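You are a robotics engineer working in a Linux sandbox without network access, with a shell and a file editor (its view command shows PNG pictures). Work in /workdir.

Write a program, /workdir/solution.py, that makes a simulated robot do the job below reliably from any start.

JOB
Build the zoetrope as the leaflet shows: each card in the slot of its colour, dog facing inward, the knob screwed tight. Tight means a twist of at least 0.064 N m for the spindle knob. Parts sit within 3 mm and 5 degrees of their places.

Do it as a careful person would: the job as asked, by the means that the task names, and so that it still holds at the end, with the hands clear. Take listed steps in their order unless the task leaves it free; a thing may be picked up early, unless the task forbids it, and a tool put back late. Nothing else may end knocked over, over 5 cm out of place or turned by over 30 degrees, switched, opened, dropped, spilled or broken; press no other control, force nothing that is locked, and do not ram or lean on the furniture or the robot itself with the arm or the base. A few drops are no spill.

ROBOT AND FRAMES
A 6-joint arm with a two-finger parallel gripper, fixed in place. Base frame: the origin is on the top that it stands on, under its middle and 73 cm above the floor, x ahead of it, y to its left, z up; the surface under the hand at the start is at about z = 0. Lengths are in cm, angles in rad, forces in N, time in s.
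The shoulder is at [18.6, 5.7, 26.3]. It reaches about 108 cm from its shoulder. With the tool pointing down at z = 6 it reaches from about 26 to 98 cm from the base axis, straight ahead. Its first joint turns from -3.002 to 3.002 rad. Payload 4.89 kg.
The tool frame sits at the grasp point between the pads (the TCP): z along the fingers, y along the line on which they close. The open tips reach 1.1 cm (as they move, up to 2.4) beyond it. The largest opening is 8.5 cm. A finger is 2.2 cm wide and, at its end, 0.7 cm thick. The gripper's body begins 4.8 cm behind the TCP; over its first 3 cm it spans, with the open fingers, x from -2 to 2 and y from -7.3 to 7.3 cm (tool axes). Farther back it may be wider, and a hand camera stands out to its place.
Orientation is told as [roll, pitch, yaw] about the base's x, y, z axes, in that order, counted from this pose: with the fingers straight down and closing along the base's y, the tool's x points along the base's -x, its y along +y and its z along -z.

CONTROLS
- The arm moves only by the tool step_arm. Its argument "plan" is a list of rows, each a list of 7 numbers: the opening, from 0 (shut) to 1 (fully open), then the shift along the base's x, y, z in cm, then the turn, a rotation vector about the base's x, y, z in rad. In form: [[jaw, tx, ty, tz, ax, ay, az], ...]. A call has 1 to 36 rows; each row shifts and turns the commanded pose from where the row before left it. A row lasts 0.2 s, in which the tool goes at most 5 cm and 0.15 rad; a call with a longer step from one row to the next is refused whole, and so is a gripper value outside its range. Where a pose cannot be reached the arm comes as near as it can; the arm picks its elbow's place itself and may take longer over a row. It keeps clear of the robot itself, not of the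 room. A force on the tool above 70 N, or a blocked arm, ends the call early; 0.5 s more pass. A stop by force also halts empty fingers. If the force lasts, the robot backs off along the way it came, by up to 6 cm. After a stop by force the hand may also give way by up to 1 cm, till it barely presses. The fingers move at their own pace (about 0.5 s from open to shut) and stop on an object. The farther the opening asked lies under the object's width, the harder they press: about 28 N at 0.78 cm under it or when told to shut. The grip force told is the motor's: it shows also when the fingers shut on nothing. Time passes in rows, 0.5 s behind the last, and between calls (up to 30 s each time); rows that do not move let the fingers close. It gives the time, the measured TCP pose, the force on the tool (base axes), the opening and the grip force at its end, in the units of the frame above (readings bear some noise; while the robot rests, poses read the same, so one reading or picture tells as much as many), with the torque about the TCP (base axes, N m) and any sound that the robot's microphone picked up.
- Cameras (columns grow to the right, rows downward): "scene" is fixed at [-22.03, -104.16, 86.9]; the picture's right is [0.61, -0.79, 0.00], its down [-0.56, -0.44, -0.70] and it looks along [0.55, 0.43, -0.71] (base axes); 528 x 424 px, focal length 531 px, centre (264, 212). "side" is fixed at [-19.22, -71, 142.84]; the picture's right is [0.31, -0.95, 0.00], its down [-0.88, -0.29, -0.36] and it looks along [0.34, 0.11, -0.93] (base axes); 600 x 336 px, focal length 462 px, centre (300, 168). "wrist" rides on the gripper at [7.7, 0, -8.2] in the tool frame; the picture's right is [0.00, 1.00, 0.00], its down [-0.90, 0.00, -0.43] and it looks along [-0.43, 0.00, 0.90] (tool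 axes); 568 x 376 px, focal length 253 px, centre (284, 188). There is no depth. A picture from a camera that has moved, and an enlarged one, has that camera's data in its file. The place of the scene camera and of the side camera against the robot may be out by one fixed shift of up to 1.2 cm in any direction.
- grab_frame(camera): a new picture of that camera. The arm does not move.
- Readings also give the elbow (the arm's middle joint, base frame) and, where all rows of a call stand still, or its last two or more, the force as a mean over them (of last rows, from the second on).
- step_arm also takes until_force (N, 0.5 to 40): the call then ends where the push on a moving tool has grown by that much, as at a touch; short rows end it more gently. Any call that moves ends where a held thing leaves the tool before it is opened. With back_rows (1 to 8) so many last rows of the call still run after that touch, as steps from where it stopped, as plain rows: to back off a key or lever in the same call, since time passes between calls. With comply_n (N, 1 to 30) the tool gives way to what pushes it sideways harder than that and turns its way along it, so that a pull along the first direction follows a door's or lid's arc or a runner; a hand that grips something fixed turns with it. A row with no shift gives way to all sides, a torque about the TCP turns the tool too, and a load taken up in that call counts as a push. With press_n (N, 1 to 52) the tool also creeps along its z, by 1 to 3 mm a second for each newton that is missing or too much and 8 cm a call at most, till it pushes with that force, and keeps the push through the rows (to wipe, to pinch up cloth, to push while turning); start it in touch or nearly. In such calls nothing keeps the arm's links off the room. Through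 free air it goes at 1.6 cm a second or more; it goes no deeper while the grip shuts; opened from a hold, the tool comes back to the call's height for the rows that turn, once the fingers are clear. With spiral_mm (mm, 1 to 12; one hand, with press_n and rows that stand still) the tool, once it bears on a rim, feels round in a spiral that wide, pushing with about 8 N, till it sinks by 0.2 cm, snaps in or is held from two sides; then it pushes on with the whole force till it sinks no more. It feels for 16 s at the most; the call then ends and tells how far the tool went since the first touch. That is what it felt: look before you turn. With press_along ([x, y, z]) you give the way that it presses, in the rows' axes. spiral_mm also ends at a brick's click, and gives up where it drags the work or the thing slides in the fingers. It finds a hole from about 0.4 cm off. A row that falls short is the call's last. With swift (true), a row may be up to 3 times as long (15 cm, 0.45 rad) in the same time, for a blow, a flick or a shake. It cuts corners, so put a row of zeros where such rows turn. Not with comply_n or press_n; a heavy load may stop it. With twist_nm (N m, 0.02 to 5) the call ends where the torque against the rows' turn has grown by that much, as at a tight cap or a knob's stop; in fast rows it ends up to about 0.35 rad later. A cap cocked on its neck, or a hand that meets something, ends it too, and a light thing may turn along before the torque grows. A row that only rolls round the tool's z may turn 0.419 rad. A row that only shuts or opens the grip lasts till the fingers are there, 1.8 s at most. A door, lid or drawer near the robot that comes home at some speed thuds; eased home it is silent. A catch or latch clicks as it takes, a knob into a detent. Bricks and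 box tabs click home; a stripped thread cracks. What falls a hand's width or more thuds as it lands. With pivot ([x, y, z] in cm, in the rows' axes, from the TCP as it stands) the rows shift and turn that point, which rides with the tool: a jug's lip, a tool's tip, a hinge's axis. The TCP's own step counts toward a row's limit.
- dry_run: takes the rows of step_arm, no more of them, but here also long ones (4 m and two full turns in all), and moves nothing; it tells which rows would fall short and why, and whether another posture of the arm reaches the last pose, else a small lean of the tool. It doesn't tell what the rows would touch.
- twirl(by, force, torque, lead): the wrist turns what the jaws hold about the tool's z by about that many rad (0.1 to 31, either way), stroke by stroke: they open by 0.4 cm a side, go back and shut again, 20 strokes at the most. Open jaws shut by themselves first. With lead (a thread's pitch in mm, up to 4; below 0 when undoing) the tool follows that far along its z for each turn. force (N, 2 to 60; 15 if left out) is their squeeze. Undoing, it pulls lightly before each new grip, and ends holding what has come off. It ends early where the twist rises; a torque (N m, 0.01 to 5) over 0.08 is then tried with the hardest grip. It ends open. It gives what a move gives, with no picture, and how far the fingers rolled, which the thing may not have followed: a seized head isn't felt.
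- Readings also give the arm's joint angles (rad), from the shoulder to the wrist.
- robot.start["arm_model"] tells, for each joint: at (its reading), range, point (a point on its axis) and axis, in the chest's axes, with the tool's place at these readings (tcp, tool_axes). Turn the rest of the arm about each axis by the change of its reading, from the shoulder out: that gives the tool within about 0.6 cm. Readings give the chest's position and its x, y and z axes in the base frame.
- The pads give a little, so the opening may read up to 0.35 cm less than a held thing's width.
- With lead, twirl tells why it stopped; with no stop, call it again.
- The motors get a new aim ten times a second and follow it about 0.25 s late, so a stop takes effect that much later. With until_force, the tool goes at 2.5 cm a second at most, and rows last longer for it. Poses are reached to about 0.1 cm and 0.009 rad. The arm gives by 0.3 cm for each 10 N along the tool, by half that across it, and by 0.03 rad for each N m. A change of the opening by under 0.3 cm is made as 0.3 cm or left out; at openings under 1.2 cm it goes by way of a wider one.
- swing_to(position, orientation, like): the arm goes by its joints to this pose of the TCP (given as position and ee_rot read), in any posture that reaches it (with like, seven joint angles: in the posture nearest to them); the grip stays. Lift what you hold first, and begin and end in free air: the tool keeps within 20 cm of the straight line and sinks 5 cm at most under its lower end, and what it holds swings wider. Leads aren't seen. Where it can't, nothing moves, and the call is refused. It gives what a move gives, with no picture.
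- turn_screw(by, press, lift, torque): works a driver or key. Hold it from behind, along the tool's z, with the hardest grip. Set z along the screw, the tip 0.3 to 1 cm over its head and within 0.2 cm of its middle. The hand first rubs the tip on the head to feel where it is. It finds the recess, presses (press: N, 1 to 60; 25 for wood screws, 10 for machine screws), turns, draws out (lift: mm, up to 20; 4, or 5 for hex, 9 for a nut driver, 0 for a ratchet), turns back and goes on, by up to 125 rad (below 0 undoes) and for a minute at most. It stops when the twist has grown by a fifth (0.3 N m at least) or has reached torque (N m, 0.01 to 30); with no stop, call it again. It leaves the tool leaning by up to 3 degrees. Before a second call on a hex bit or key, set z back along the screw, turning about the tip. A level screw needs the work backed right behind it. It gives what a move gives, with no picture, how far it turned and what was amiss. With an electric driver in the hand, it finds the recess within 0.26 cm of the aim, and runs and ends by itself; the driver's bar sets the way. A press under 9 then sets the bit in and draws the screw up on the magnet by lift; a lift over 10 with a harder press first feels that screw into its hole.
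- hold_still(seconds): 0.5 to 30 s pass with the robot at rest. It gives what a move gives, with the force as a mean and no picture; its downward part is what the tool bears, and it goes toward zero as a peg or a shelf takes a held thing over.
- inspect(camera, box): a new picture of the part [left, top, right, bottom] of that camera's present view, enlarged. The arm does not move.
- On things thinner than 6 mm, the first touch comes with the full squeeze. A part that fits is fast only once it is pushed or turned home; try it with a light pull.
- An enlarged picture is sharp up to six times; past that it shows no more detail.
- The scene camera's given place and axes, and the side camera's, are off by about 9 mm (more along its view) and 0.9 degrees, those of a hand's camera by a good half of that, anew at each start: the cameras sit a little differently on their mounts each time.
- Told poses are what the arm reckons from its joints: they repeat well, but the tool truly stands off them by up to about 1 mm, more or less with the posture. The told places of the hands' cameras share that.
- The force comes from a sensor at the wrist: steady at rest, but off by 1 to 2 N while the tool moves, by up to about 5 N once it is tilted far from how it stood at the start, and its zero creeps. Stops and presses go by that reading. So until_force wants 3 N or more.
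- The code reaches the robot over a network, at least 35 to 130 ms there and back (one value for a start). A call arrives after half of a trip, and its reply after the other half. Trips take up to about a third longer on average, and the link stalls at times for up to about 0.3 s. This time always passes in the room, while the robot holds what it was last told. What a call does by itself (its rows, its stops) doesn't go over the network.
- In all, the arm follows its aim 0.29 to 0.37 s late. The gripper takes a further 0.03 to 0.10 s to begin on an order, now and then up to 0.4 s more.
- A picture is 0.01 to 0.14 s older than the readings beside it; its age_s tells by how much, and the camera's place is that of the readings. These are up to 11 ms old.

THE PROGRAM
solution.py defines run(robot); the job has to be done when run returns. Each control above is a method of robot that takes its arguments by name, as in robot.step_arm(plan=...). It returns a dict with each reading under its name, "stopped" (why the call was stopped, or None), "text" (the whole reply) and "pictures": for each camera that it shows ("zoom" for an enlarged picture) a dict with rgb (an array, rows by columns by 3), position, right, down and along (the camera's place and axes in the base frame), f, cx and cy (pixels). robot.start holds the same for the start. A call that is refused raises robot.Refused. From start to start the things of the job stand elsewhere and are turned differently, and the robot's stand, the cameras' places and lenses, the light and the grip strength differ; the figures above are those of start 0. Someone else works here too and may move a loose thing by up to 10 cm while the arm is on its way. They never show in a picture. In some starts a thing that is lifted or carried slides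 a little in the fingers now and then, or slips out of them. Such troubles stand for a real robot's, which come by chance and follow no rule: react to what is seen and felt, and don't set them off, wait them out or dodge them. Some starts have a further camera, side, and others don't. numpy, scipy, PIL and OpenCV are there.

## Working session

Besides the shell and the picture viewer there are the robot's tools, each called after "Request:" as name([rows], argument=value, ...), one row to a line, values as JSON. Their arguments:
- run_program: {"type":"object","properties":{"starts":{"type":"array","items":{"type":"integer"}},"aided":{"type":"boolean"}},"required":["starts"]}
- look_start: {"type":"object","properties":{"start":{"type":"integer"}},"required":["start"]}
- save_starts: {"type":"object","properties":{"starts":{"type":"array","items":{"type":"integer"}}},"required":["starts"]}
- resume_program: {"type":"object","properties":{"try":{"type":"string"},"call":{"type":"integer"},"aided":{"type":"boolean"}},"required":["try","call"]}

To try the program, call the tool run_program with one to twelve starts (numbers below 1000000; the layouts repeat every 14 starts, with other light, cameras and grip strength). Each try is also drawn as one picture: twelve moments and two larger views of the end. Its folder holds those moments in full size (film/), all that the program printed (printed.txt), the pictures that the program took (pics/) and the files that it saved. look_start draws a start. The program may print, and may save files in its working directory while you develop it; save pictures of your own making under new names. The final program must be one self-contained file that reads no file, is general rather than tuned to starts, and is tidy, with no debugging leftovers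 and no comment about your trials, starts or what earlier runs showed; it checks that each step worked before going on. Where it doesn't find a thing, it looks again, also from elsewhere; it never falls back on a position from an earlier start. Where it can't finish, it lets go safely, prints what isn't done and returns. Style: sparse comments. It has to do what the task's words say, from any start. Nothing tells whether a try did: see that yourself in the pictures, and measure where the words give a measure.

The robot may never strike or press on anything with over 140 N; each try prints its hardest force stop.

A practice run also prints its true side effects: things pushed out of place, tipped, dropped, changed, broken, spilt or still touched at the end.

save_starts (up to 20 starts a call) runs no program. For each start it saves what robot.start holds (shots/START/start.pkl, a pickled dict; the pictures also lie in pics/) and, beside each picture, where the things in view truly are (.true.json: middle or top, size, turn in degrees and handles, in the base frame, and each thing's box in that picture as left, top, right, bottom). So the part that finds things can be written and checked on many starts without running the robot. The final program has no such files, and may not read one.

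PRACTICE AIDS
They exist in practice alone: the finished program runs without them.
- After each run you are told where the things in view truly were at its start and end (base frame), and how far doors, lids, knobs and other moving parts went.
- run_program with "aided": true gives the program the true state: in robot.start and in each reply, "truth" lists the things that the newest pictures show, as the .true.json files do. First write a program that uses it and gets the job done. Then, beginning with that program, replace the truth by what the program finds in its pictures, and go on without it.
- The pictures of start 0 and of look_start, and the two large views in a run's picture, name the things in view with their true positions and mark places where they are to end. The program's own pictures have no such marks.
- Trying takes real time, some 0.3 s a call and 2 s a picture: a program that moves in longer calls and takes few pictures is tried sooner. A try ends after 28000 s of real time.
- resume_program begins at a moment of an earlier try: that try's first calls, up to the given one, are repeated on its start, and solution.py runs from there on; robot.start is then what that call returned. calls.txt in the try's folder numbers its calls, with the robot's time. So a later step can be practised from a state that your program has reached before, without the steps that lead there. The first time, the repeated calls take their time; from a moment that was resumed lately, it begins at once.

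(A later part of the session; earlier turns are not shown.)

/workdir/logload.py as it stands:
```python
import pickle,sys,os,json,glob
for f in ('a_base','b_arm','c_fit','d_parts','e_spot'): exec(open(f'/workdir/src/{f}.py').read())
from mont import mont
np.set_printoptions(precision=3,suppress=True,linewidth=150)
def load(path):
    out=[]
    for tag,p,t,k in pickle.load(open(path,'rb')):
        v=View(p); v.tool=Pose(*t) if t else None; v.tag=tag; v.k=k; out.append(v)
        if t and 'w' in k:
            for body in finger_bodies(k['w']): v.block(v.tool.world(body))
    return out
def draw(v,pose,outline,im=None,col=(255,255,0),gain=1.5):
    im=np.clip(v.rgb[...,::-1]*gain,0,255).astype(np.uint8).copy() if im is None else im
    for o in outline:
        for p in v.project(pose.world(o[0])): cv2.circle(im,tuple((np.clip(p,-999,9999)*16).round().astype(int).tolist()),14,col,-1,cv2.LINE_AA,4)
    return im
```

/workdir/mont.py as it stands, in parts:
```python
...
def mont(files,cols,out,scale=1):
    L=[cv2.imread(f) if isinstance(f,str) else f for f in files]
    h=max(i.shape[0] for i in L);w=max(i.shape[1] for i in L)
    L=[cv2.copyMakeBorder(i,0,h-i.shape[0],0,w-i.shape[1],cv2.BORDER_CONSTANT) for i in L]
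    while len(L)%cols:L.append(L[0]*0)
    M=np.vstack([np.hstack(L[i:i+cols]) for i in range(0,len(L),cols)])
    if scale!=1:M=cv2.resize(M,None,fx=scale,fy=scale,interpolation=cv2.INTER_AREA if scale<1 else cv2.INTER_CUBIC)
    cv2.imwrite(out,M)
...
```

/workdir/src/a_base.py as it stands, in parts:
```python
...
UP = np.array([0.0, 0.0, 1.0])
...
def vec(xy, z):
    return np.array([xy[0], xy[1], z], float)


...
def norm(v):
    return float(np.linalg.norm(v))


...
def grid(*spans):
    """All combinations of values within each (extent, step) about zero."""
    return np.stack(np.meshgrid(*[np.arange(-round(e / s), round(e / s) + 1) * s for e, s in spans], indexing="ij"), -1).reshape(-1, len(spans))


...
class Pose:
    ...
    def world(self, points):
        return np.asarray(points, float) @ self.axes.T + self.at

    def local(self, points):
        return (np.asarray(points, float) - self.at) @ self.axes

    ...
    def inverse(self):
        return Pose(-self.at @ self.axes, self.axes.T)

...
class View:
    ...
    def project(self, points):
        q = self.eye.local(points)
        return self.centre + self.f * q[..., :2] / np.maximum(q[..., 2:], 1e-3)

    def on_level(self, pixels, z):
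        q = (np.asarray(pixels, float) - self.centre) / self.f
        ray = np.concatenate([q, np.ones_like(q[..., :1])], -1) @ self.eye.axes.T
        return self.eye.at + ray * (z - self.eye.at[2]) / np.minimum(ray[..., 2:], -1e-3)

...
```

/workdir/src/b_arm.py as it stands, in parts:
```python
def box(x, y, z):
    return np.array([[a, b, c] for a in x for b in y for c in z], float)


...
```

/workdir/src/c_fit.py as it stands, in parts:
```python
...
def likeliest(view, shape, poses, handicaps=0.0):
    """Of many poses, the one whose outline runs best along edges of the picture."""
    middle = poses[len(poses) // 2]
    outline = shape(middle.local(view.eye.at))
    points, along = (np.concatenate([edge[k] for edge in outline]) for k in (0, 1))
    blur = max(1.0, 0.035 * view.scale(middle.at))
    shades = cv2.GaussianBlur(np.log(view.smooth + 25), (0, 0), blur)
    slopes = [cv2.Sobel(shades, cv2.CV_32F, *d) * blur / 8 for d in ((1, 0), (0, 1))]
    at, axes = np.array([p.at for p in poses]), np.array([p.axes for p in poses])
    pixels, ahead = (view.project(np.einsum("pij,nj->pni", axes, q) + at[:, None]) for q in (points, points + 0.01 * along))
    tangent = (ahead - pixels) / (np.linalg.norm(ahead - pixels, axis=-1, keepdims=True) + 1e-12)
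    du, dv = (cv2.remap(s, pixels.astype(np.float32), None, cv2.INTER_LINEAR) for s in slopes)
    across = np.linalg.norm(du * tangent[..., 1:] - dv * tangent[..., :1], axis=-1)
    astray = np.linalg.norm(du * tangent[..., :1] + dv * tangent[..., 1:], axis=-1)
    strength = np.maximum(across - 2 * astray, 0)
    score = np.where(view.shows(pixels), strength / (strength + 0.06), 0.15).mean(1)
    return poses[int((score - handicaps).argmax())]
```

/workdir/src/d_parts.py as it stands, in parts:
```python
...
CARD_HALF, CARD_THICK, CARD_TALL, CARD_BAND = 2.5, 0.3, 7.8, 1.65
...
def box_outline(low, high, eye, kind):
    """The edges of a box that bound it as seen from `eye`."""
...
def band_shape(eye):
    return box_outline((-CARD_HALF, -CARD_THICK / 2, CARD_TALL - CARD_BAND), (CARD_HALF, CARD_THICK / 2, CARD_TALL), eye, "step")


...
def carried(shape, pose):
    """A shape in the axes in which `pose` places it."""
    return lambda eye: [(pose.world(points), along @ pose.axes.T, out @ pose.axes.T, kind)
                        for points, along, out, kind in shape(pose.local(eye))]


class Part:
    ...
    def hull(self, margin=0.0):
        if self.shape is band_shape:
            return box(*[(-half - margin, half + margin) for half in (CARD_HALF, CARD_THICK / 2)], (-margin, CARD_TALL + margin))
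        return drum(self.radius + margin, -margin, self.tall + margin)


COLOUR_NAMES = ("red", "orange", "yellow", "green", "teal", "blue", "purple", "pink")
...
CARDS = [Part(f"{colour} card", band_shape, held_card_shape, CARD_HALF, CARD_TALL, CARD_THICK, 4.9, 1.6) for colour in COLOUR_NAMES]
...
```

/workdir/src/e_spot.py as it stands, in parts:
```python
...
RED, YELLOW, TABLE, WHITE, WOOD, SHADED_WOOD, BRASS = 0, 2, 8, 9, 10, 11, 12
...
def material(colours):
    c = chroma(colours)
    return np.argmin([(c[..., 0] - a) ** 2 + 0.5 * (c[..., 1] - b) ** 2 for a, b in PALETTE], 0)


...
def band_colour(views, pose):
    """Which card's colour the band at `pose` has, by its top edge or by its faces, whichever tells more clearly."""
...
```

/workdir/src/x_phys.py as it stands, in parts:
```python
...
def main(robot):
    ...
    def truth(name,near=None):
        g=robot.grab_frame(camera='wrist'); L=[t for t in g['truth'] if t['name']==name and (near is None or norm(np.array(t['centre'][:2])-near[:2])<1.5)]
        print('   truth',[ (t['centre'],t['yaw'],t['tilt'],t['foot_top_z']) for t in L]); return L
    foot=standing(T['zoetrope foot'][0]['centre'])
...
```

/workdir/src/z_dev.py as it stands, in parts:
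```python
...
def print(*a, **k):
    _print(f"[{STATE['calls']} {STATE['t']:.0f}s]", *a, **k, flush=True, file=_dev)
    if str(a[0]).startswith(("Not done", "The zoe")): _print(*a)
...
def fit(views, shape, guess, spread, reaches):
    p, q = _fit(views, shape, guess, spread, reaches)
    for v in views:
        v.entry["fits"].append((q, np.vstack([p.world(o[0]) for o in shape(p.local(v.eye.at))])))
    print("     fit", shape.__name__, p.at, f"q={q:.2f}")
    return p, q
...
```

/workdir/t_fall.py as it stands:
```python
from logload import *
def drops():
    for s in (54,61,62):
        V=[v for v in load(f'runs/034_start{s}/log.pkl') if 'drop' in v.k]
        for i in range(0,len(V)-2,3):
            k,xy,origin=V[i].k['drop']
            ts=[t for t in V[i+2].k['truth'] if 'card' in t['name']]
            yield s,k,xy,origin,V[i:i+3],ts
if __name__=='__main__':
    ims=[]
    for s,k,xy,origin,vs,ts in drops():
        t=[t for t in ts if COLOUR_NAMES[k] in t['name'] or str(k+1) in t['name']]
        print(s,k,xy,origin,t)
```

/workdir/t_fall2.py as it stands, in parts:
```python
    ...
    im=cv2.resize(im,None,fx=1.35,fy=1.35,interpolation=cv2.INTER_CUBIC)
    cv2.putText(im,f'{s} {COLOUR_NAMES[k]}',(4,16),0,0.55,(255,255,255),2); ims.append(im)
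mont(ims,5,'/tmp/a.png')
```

View /tmp/a.png

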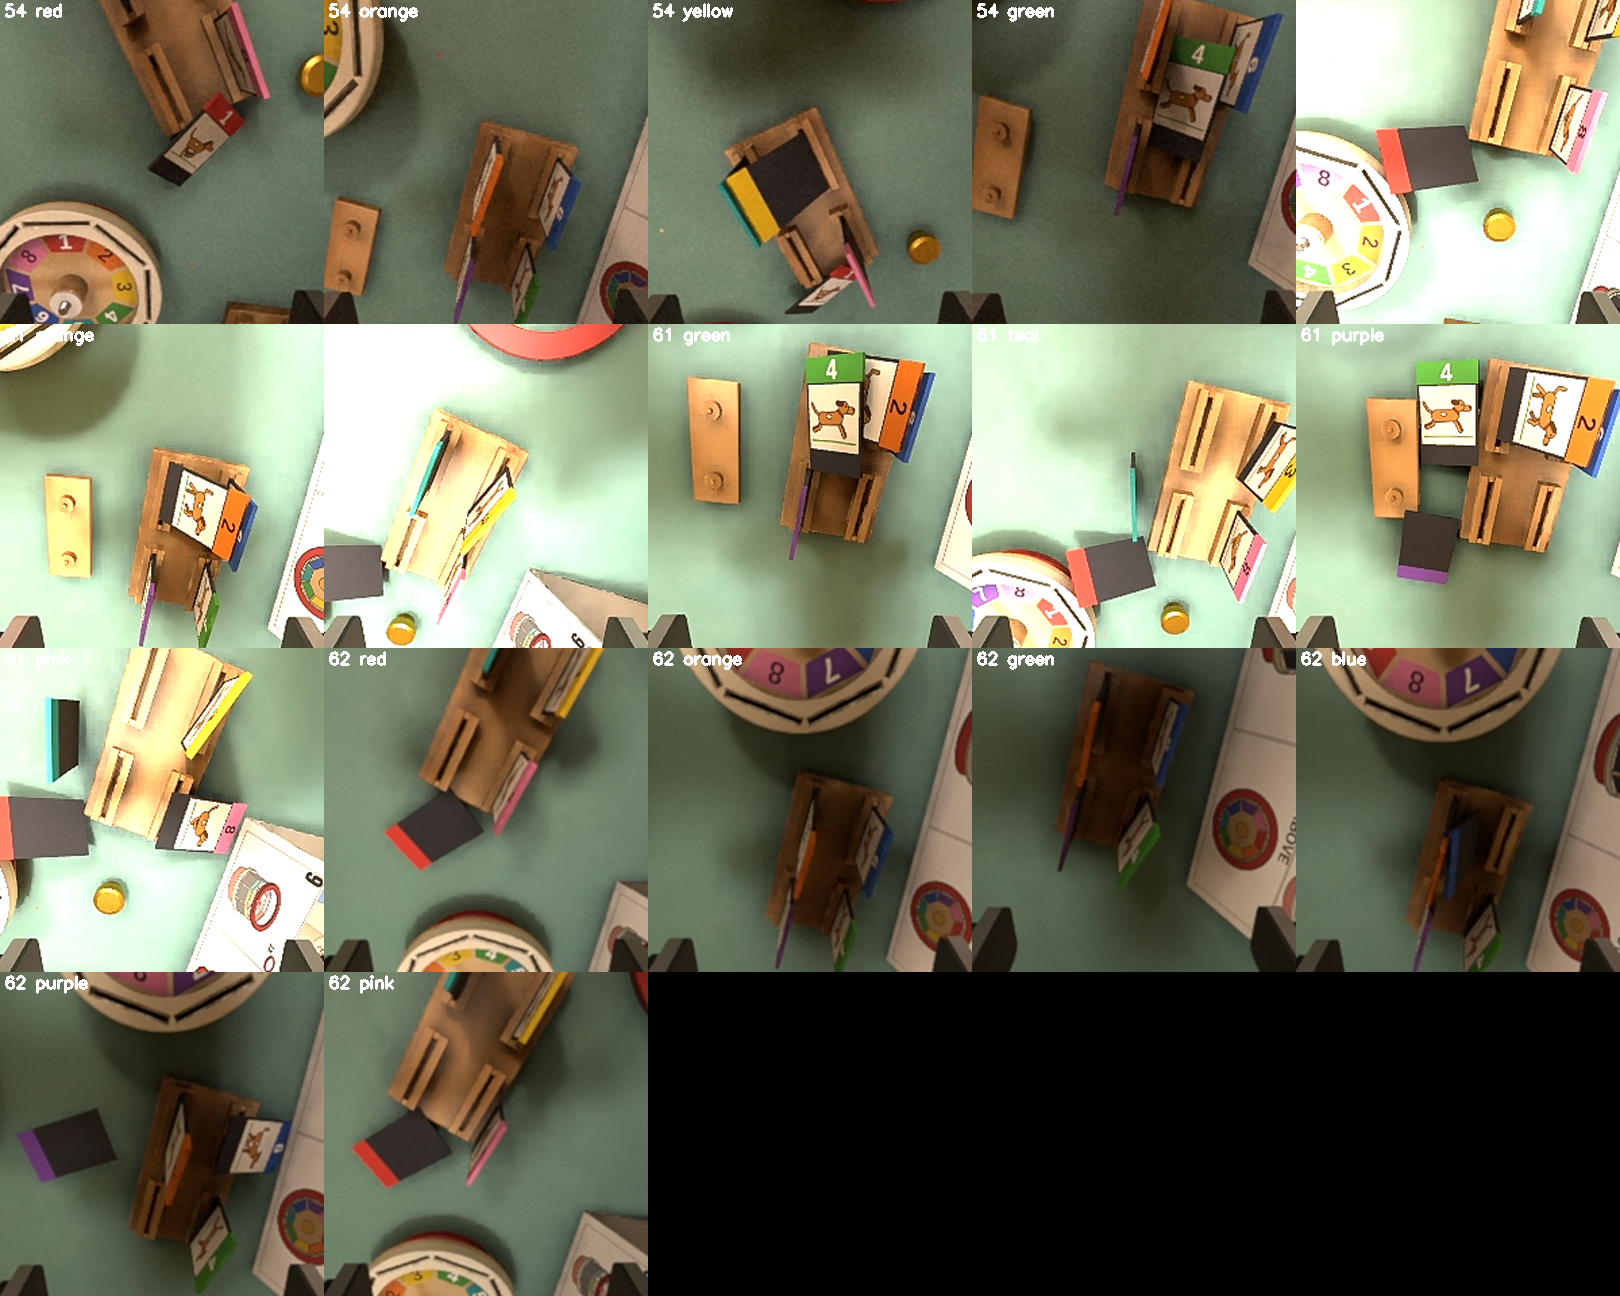

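```bash
cd /workdir; cat > t_fall3.py <<'EOF'
from t_fall import *
import time, itertools
def card_shape(eye):
    return band_shape(eye) + box_outline((-CARD_HALF, -CARD_THICK / 2, 0.0), (CARD_HALF, CARD_THICK / 2, CARD_TALL - CARD_BAND), eye, "any")

def fit_fallen_card(card, views, xy):
    k, band = CARDS.index(card), Pose(UP * (CARD_TALL - CARD_BAND / 2))
    kinds, rays, levels = [material(view.smooth) for view in views], [], np.arange(0, 13, 0.1)
    for view, kind in zip(views, kinds):
        _, _, sizes, middles = cv2.connectedComponentsWithStats(((kind == k) & (view.cover == 0)).astype(np.uint8))
        lines = [np.array([view.on_level(pixel, z) for z in levels]) for pixel in middles[(sizes[:, 4] > 25) & (sizes[:, 4] < 1800)]]
        rays.append([line for line in lines if norm(line[40, :2] - xy[:2]) < 20])
    spots = []
    for a, b in (pair for both in itertools.combinations(rays, 2) for pair in itertools.product(*both)):
        apart = np.linalg.norm(a - b, axis=1)
        point = (a + b)[apart.argmin()] / 2
        if apart.min() < 0.6 and all(norm(point - other) > 0.4 for other in spots):
            spots.append(point)
    axes = Rotation.from_euler("ZXZ", grid((3.06, 0.18), (0.8, 0.16), (1.44, 0.18)) + [0, 0.8, 0]).as_matrix()
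    marks = [box((-2, -1, 0, 1, 2), (0,), heights) - band.at for heights in ((6.6, 7.4), (0.4, 1.4, 3.0, 5.6))]
    best = 0.0, None
    for point in spots:
        score = 0
        for view, kind in zip(views, kinds):
            for points, wanted in zip(marks, (k, WHITE)):
                pixels = view.project(np.einsum("pij,nj->pni", axes, points) + point)
                u, v = np.clip(pixels.round(), 0, view.size - 1).astype(int).T
                score = score + (kind[v, u] == wanted).mean(0) / 2 / len(views)
        score = score - ((point[2] - axes[:, 2, 2] * band.at[2] - CARD_HALF * np.abs(axes[:, 2, 0])) < -0.8)
        for i in np.argsort(-score)[:6] if score.max()>0.5 else ():
            pose, quality = fit(views, carried(card_shape, band.inverse()), Pose(point, axes[i]), (0.3, 0.3, 0.3, 0.1, 0.1, 0.1), (0.6, 0.4, 0.25, 0.15))
            if quality > best[0]:
                best = quality, pose * band.inverse(), score[i]
    return best, len(spots)
if __name__=='__main__':
  ims=[]
  for s,k,xy,origin,vs,ts in drops():
    t0=time.time()
    best,n=fit_fallen_card(CARDS[k],vs,xy)
    pose=best[1]
    if pose is None: print(s,k,'none',n); continue
    mid=pose.world(UP*3.9); t=min(ts,key=lambda t:norm(mid-t['centre']))
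    print(s,k,n,f'{time.time()-t0:.1f}s q={best[0]:.2f} sc={best[2]:.2f}',mid,'err',mid-t['centre'],'tilt',round(np.degrees(math.acos(pose.axes[2,2]))),t['tilt'],'xz',round(pose.axes[2,0],2),t['foot_top_z'])
    v=vs[0]; c=v.project(vec(mid,2)).round().astype(int)
    im=draw(v,pose,card_shape(pose.local(v.eye.at)),gain=1.3)
    im=cv2.copyMakeBorder(im,80,80,80,80,cv2.BORDER_CONSTANT)[c[1]:c[1]+160,c[0]:c[0]+160]
    im=cv2.resize(im,None,fx=1.6,fy=1.6,interpolation=cv2.INTER_CUBIC)
    cv2.putText(im,f'{s} {COLOUR_NAMES[k]}',(4,16),0,0.55,(255,255,255),2); ims.append(im)
  mont(ims,6,'/tmp/a.png')
EOF
python t_fall3.py
```

```text
54 0 6 2.1s q=0.81 sc=0.77 [ 48.867 -15.452   1.872] err [-0.033 -0.052  0.072] tilt 89 90 xz 0.71 [0.0, 3.6]
54 1 2 0.7s q=0.65 sc=0.57 [ 67.233 -25.02    6.909] err [ 0.033 -0.02   0.009] tilt 1 0 xz 0.01 [3.0, 10.8]
54 2 5 0.9s q=0.79 sc=0.96 [ 36.994 -10.146   5.738] err [-0.006 -0.046 -0.062] tilt 42 42 xz 0.03 [2.7, 8.9]
54 3 4 1.4s q=0.48 sc=0.53 [ 82.247 -21.078   2.564] err [10.447  0.522 -2.936] tilt 74 3 xz -0.86 [1.6, 9.4]
61 0 1 0.4s q=0.89 sc=0.99 [ 24.607 -47.705   3.234] err [ 0.007 -0.005 -0.066] tilt 59 59 xz 0.48 [0.0, 6.6]
61 1 2 0.7s q=0.60 sc=0.69 [ 32.265 -70.103   5.813] err [-0.135 -0.303  0.013] tilt 41 42 xz 0.15 [2.7, 8.9]
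61 2 3 0.5s q=0.73 sc=0.65 [ 34.358 -35.477   6.926] err [-0.042  0.023  0.026] tilt 0 0 xz 0.0 [3.0, 10.8]
61 3 4 1.4s q=0.46 sc=0.82 [ 31.34  -71.249   5.467] err [0.54  0.151 0.567] tilt 83 90 xz -0.89 [3.0, 6.8]
61 4 2 0.7s q=0.69 sc=0.63 [ 25.356 -40.008   3.932] err [-0.044 -0.008  0.032] tilt 0 0 xz -0.0 [0.0, 7.8]
61 6 3 1.0s q=0.91 sc=0.99 [ 24.753 -83.312   0.793] err [ 0.053 -0.012 -0.007] tilt 99 99 xz -0.03 [0.0, 1.7]
61 7 16 5.3s q=0.87 sc=0.67 [ 24.586 -47.674   3.286] err [-0.014  0.026 -0.014] tilt 59 59 xz 0.49 [0.0, 6.6]
62 0 1 0.4s q=0.87 sc=0.98 [ 24.389 -47.747   0.918] err [-0.011 -0.047 -0.082] tilt 99 99 xz -0.08 [0.0, 2.0]
62 1 2 0.7s q=0.70 sc=0.63 [ 34.37  -77.102   6.066] err [ 0.07  -0.002  0.066] tilt 15 16 xz 0.26 [1.6, 10.5]
62 3 3 1.1s q=0.70 sc=0.73 [ 38.924 -84.355   6.978] err [ 0.124 -0.055  0.078] tilt 0 2 xz 0.0 [3.0, 10.8]
62 5 7 2.4s q=0.54 sc=0.55 [ 35.728 -77.656   5.333] err [-0.072 -0.356 -0.067] tilt 15 18 xz 0.12 [1.6, 9.1]
62 6 6 2.2s q=0.92 sc=1.00 [ 25.216 -80.751   0.049] err [-0.084 -0.051 -0.151] tilt 90 90 xz 0.01 [0.0, 0.3]
62 7 3 1.2s q=0.81 sc=0.54 [ 24.408 -47.743   0.861] err [ 0.008 -0.043 -0.139] tilt 98 99 xz -0.09 [0.0, 2.0]
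```

```bash
cd /workdir; cat > t_fall4.py <<'EOF'
from t_fall3 import *
cols=np.array([(0,0,255),(0,140,255),(0,255,255),(0,200,0),(200,200,0),(255,0,0),(200,0,160),(200,120,255),(60,80,60),(255,255,255),(90,140,190),(50,90,140),(30,170,200)],np.uint8)
ims=[]
for s,k,xy,origin,vs,ts in drops():
    if (s,k) in ((54,3),(61,3),(61,7)):
        print([ (t['centre'],t['tilt']) for t in ts])
        for v in vs:
            c=v.project(vec(xy,2)).round().astype(int)
            for im in (np.clip(v.rgb[...,::-1]*1.3,0,255).astype(np.uint8),cols[material(v.smooth)]):
                ims.append(cv2.copyMakeBorder(im,130,130,130,130,cv2.BORDER_CONSTANT)[c[1]:c[1]+260,c[0]:c[0]+260])
mont(ims,6,'/tmp/a.png')
EOF
python t_fall4.py
```

```text
[([48.9, -15.4, 1.8], 90), ([67.2, -25.0, 6.9], 0), ([37.0, -10.1, 5.8], 42), ([72.0, -25.3, 3.3], 90), ([36.3, -12.7, 5.5], 3), ([71.8, -21.6, 5.5], 3), ([72.9, -31.2, 5.5], 3), ([45.3, -9.7, 5.5], 0), ([72.3, -26.4, 1.5], 0)]
[([24.6, -47.7, 3.3], 59), ([32.4, -69.8, 5.8], 42), ([34.4, -35.5, 6.9], 0), ([30.8, -71.4, 4.9], 90), ([29.8, -34.8, 5.5], 0), ([35.1, -70.4, 5.5], 3), ([29.4, -78.1, 5.5], 3), ([34.4, -43.1, 5.5], 0), ([32.2, -74.3, 1.5], 0)]
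[([24.6, -47.7, 3.3], 59), ([32.5, -69.8, 5.8], 43), ([34.4, -35.5, 6.9], 0), ([25.7, -71.0, 1.0], 93), ([25.4, -40.0, 3.9], 0), ([35.2, -70.4, 5.5], 3), ([24.7, -83.3, 0.8], 99), ([37.6, -43.8, 2.0], 117), ([32.1, -39.0, 1.5], 0)]
```

View /tmp/a.png

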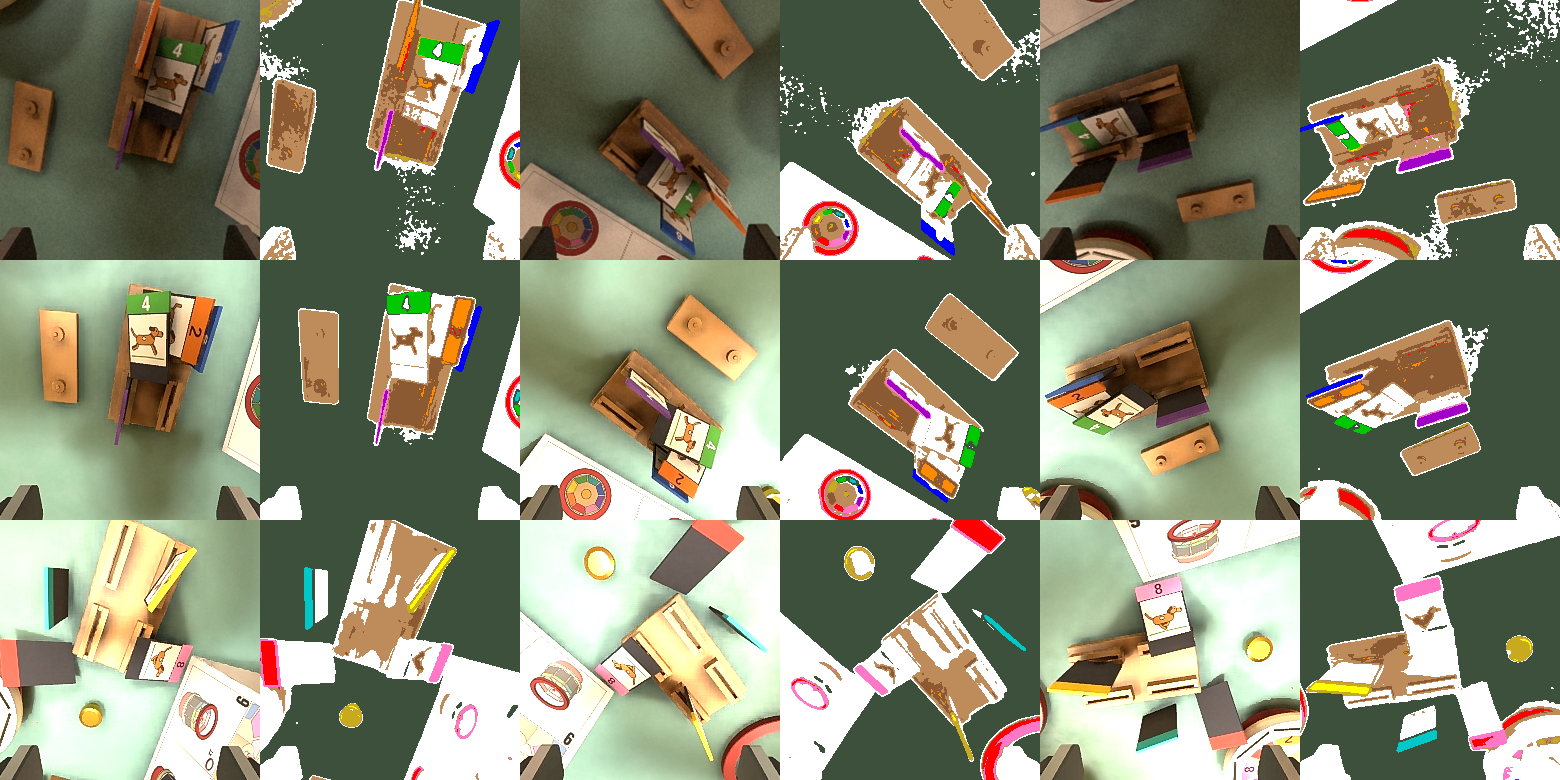

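```bash
cd /workdir; python - <<'EOF'
s=open('t_fall3.py').read()
i=s.index('def fit_fallen_card'); j=s.index("if __name__")
s=s[:i]+'''def meeting_points(views, masks, xy):
    """Points near `xy` at which the middles of small patches in two pictures meet."""
    rays, points = [], []
    for view, mask in zip(views, masks):
        mask = cv2.morphologyEx((mask & (view.cover == 0)).astype(np.uint8), cv2.MORPH_CLOSE, np.ones((7, 7)))
        _, _, sizes, middles = cv2.connectedComponentsWithStats(mask)
        rays.append([np.array([view.on_level(pixel, z) for z in np.arange(0, 13, 0.1)])
                     for pixel, area in zip(middles, sizes[:, cv2.CC_STAT_AREA]) if 25 < area < 1800])
    for a, b in (pair for both in itertools.combinations(rays, 2) for pair in itertools.product(*both)):
        apart = np.linalg.norm(a - b, axis=1)
        point = (a + b)[apart.argmin()] / 2
        if apart.min() < 0.7 and norm(point[:2] - xy[:2]) < 20 and all(norm(point - other) > 0.4 for other in points):
            points.append(point)
    return points


def fit_fallen_card(card, views, xy):
    """The pose of a card that lies near `xy` in any attitude, but for which face is which; or None."""
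    k, band = CARDS.index(card), Pose(UP * (CARD_BAND / 2 - CARD_TALL))
    kinds, best = [material(view.smooth) for view in views], (0.5, None, 0)
    axes = Rotation.from_euler("ZXZ", grid((3.06, 0.18), (1.08, 0.18), (1.44, 0.18)) + [0, 1.08, 0]).as_matrix()
    marks = [band.world(box((-2, -1, 0, 1, 2), (0,), heights)) for heights in ((6.6, 7.4), (0.4, 1.4, 3.0, 5.6))]
    pts=meeting_points(views, [kind == k for kind in kinds], xy)
    for point in pts:
        match = np.zeros(len(axes))
        for (view, kind), (spots, wanted) in itertools.product(zip(views, kinds), zip(marks, (k, WHITE))):
            u, v = np.clip(view.project(spots @ axes.transpose(0, 2, 1) + point).round(), 0, view.size - 1).astype(int).T
            match += (kind[v, u] == wanted).mean(0) / (2 * len(views))
        for i in (i for i in np.argsort(-match)[:8] if match[i] > 0.5):
            pose, quality = fit(views, carried(card_shape, band), Pose(point, axes[i]), (0.3, 0.3, 0.3, 0.1, 0.1, 0.1), (0.6, 0.4, 0.25, 0.15))
            pose = pose * band
            if quality > best[0] and pose.world(card.hull())[:, 2].min() > -0.5 and band_colour(views, pose) == k:
                best = quality, pose, match[i]
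    return best, len(pts)
'''+s[j:]
open('t_fall3.py','w').write(s)
EOF
python t_fall3.py
```

```text
54 0 5 1.8s q=0.81 sc=0.78 [ 48.869 -15.452   1.872] err [-0.031 -0.052  0.072] tilt 89 90 xz 0.71 [0.0, 3.6]
54 1 3 0.9s q=0.66 sc=0.57 [ 67.225 -25.008   6.916] err [ 0.025 -0.008  0.016] tilt 0 0 xz 0.01 [3.0, 10.8]
54 2 4 1.0s q=0.79 sc=0.94 [ 36.994 -10.146   5.738] err [-0.006 -0.046 -0.062] tilt 42 42 xz 0.03 [2.7, 8.9]
54 3 4 1.7s q=0.64 sc=0.73 [ 71.898 -25.439   3.238] err [-0.102 -0.139 -0.062] tilt 88 90 xz -0.71 [1.6, 4.9]
61 0 1 0.5s q=0.89 sc=1.00 [ 24.607 -47.705   3.234] err [ 0.007 -0.005 -0.066] tilt 59 59 xz 0.48 [0.0, 6.6]
61 1 1 0.5s q=0.71 sc=0.78 [ 32.321 -69.747   5.68 ] err [-0.079  0.053 -0.12 ] tilt 41 42 xz 0.04 [2.7, 8.9]
61 2 3 0.5s q=0.72 sc=0.66 [ 34.357 -35.48    6.928] err [-0.043  0.02   0.028] tilt 0 0 xz -0.0 [3.0, 10.8]
61 3 3 1.2s q=0.70 sc=0.82 [ 30.819 -71.411   4.958] err [ 0.019 -0.011  0.058] tilt 90 90 xz -0.72 [3.0, 6.8]
61 4 1 0.5s q=0.69 sc=0.66 [ 25.356 -40.009   3.926] err [-0.044 -0.009  0.026] tilt 0 0 xz -0.0 [0.0, 7.8]
61 6 3 1.3s q=0.91 sc=0.99 [ 24.753 -83.312   0.793] err [ 0.053 -0.012 -0.007] tilt 99 99 xz -0.03 [0.0, 1.7]
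61 7 14 6.0s q=0.87 sc=0.65 [ 24.584 -47.674   3.281] err [-0.016  0.026 -0.019] tilt 59 59 xz 0.48 [0.0, 6.6]
62 0 2 1.0s q=0.86 sc=0.99 [ 24.39  -47.747   0.917] err [-0.01  -0.047 -0.083] tilt 99 99 xz -0.08 [0.0, 2.0]
62 1 3 1.1s q=0.70 sc=0.64 [ 34.37  -77.101   6.067] err [ 0.07  -0.001  0.067] tilt 15 16 xz 0.26 [1.6, 10.5]
62 3 4 2.0s q=0.69 sc=0.77 [ 38.935 -84.357   6.979] err [ 0.135 -0.057  0.079] tilt 1 2 xz 0.0 [3.0, 10.8]
62 5 7 3.1s q=0.65 sc=0.60 [ 35.801 -77.338   5.373] err [ 0.001 -0.038 -0.027] tilt 17 18 xz 0.0 [1.6, 9.1]
62 6 3 1.4s q=0.92 sc=1.00 [ 25.218 -80.755   0.049] err [-0.082 -0.055 -0.151] tilt 90 90 xz -0.0 [0.0, 0.3]
62 7 6 1.2s q=0.67 sc=0.85 [ 31.308 -44.119   3.981] err [ 0.008 -0.019  0.081] tilt 1 1 xz -0.01 [0.0, 7.8]
```

```bash
cd /workdir; cat t_sl.py; grep -l "slipped" runs/*/dev.txt | while read f; do echo "$f: $(grep -B0 'slipped' $f | cut -c1-100 | tr '\n' '|')"; done; ls runs | wc -l
```

```text
import glob,re,sys,numpy as np
for f in sorted(sum([glob.glob(f'runs/{r}*/dev.txt') for r in sys.argv[1:]],[])):
    L=open(f).read().split('\n'); out=[]; part=None; first=False
    for i,l in enumerate(L):
        m=re.search(r'> take ([a-z ]+) \[',l)
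        if m: part=m.group(1); first=True
        if 'left the tool' in l: out.append(f"{part}:OUT@{re.findall(r'[-0-9.]+',l.split('] [')[-1].split('F')[0])}")
        if 'hold change' in l and 'truth' in L[i+1]:
            ch=np.array(re.search(r'change \[(.*?)\]',l).group(1).split(),float); e=np.array(re.search(r'\[([^\[]*?)\] tilt',L[i+1]).group(1).split(),float)
            s=ch[2]-e[2]
            if first and abs(s)>0.3: out.append(f"{part}:{s:.1f}(err {e[2]:.1f})")
            first=False
    print(f[5:17],*out)
runs/019_start10/dev.txt: [130 174s] Trouble with the turntable: it slipped out of the fingers|--|[442 698s] Trouble with the yellow card: it slipped out of the fingers|
runs/025_start41/dev.txt: [110 115s] Trouble with the collar: it slipped out of the fingers|
runs/028_start54/dev.txt: [434 606s] Trouble with the orange card: it slipped out of the fingers|
runs/028_start62/dev.txt: [477 686s] Trouble with the green card: it slipped out of the fingers|
runs/028_start63/dev.txt: [712 1014s] Trouble with the pink card: it slipped out of the fingers|
runs/028_start64/dev.txt: [382 553s] Trouble with the red card: it slipped out of the fingers|
runs/034_start61/dev.txt: [170 174s] Trouble with the turntable: it slipped out of the fingers|
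runs/034_start62/dev.txt: [324 376s] Trouble with the yellow card: it slipped out of the fingers|--|[391 453s] Trouble with the teal card: it slipped out of the fingers|
90
```

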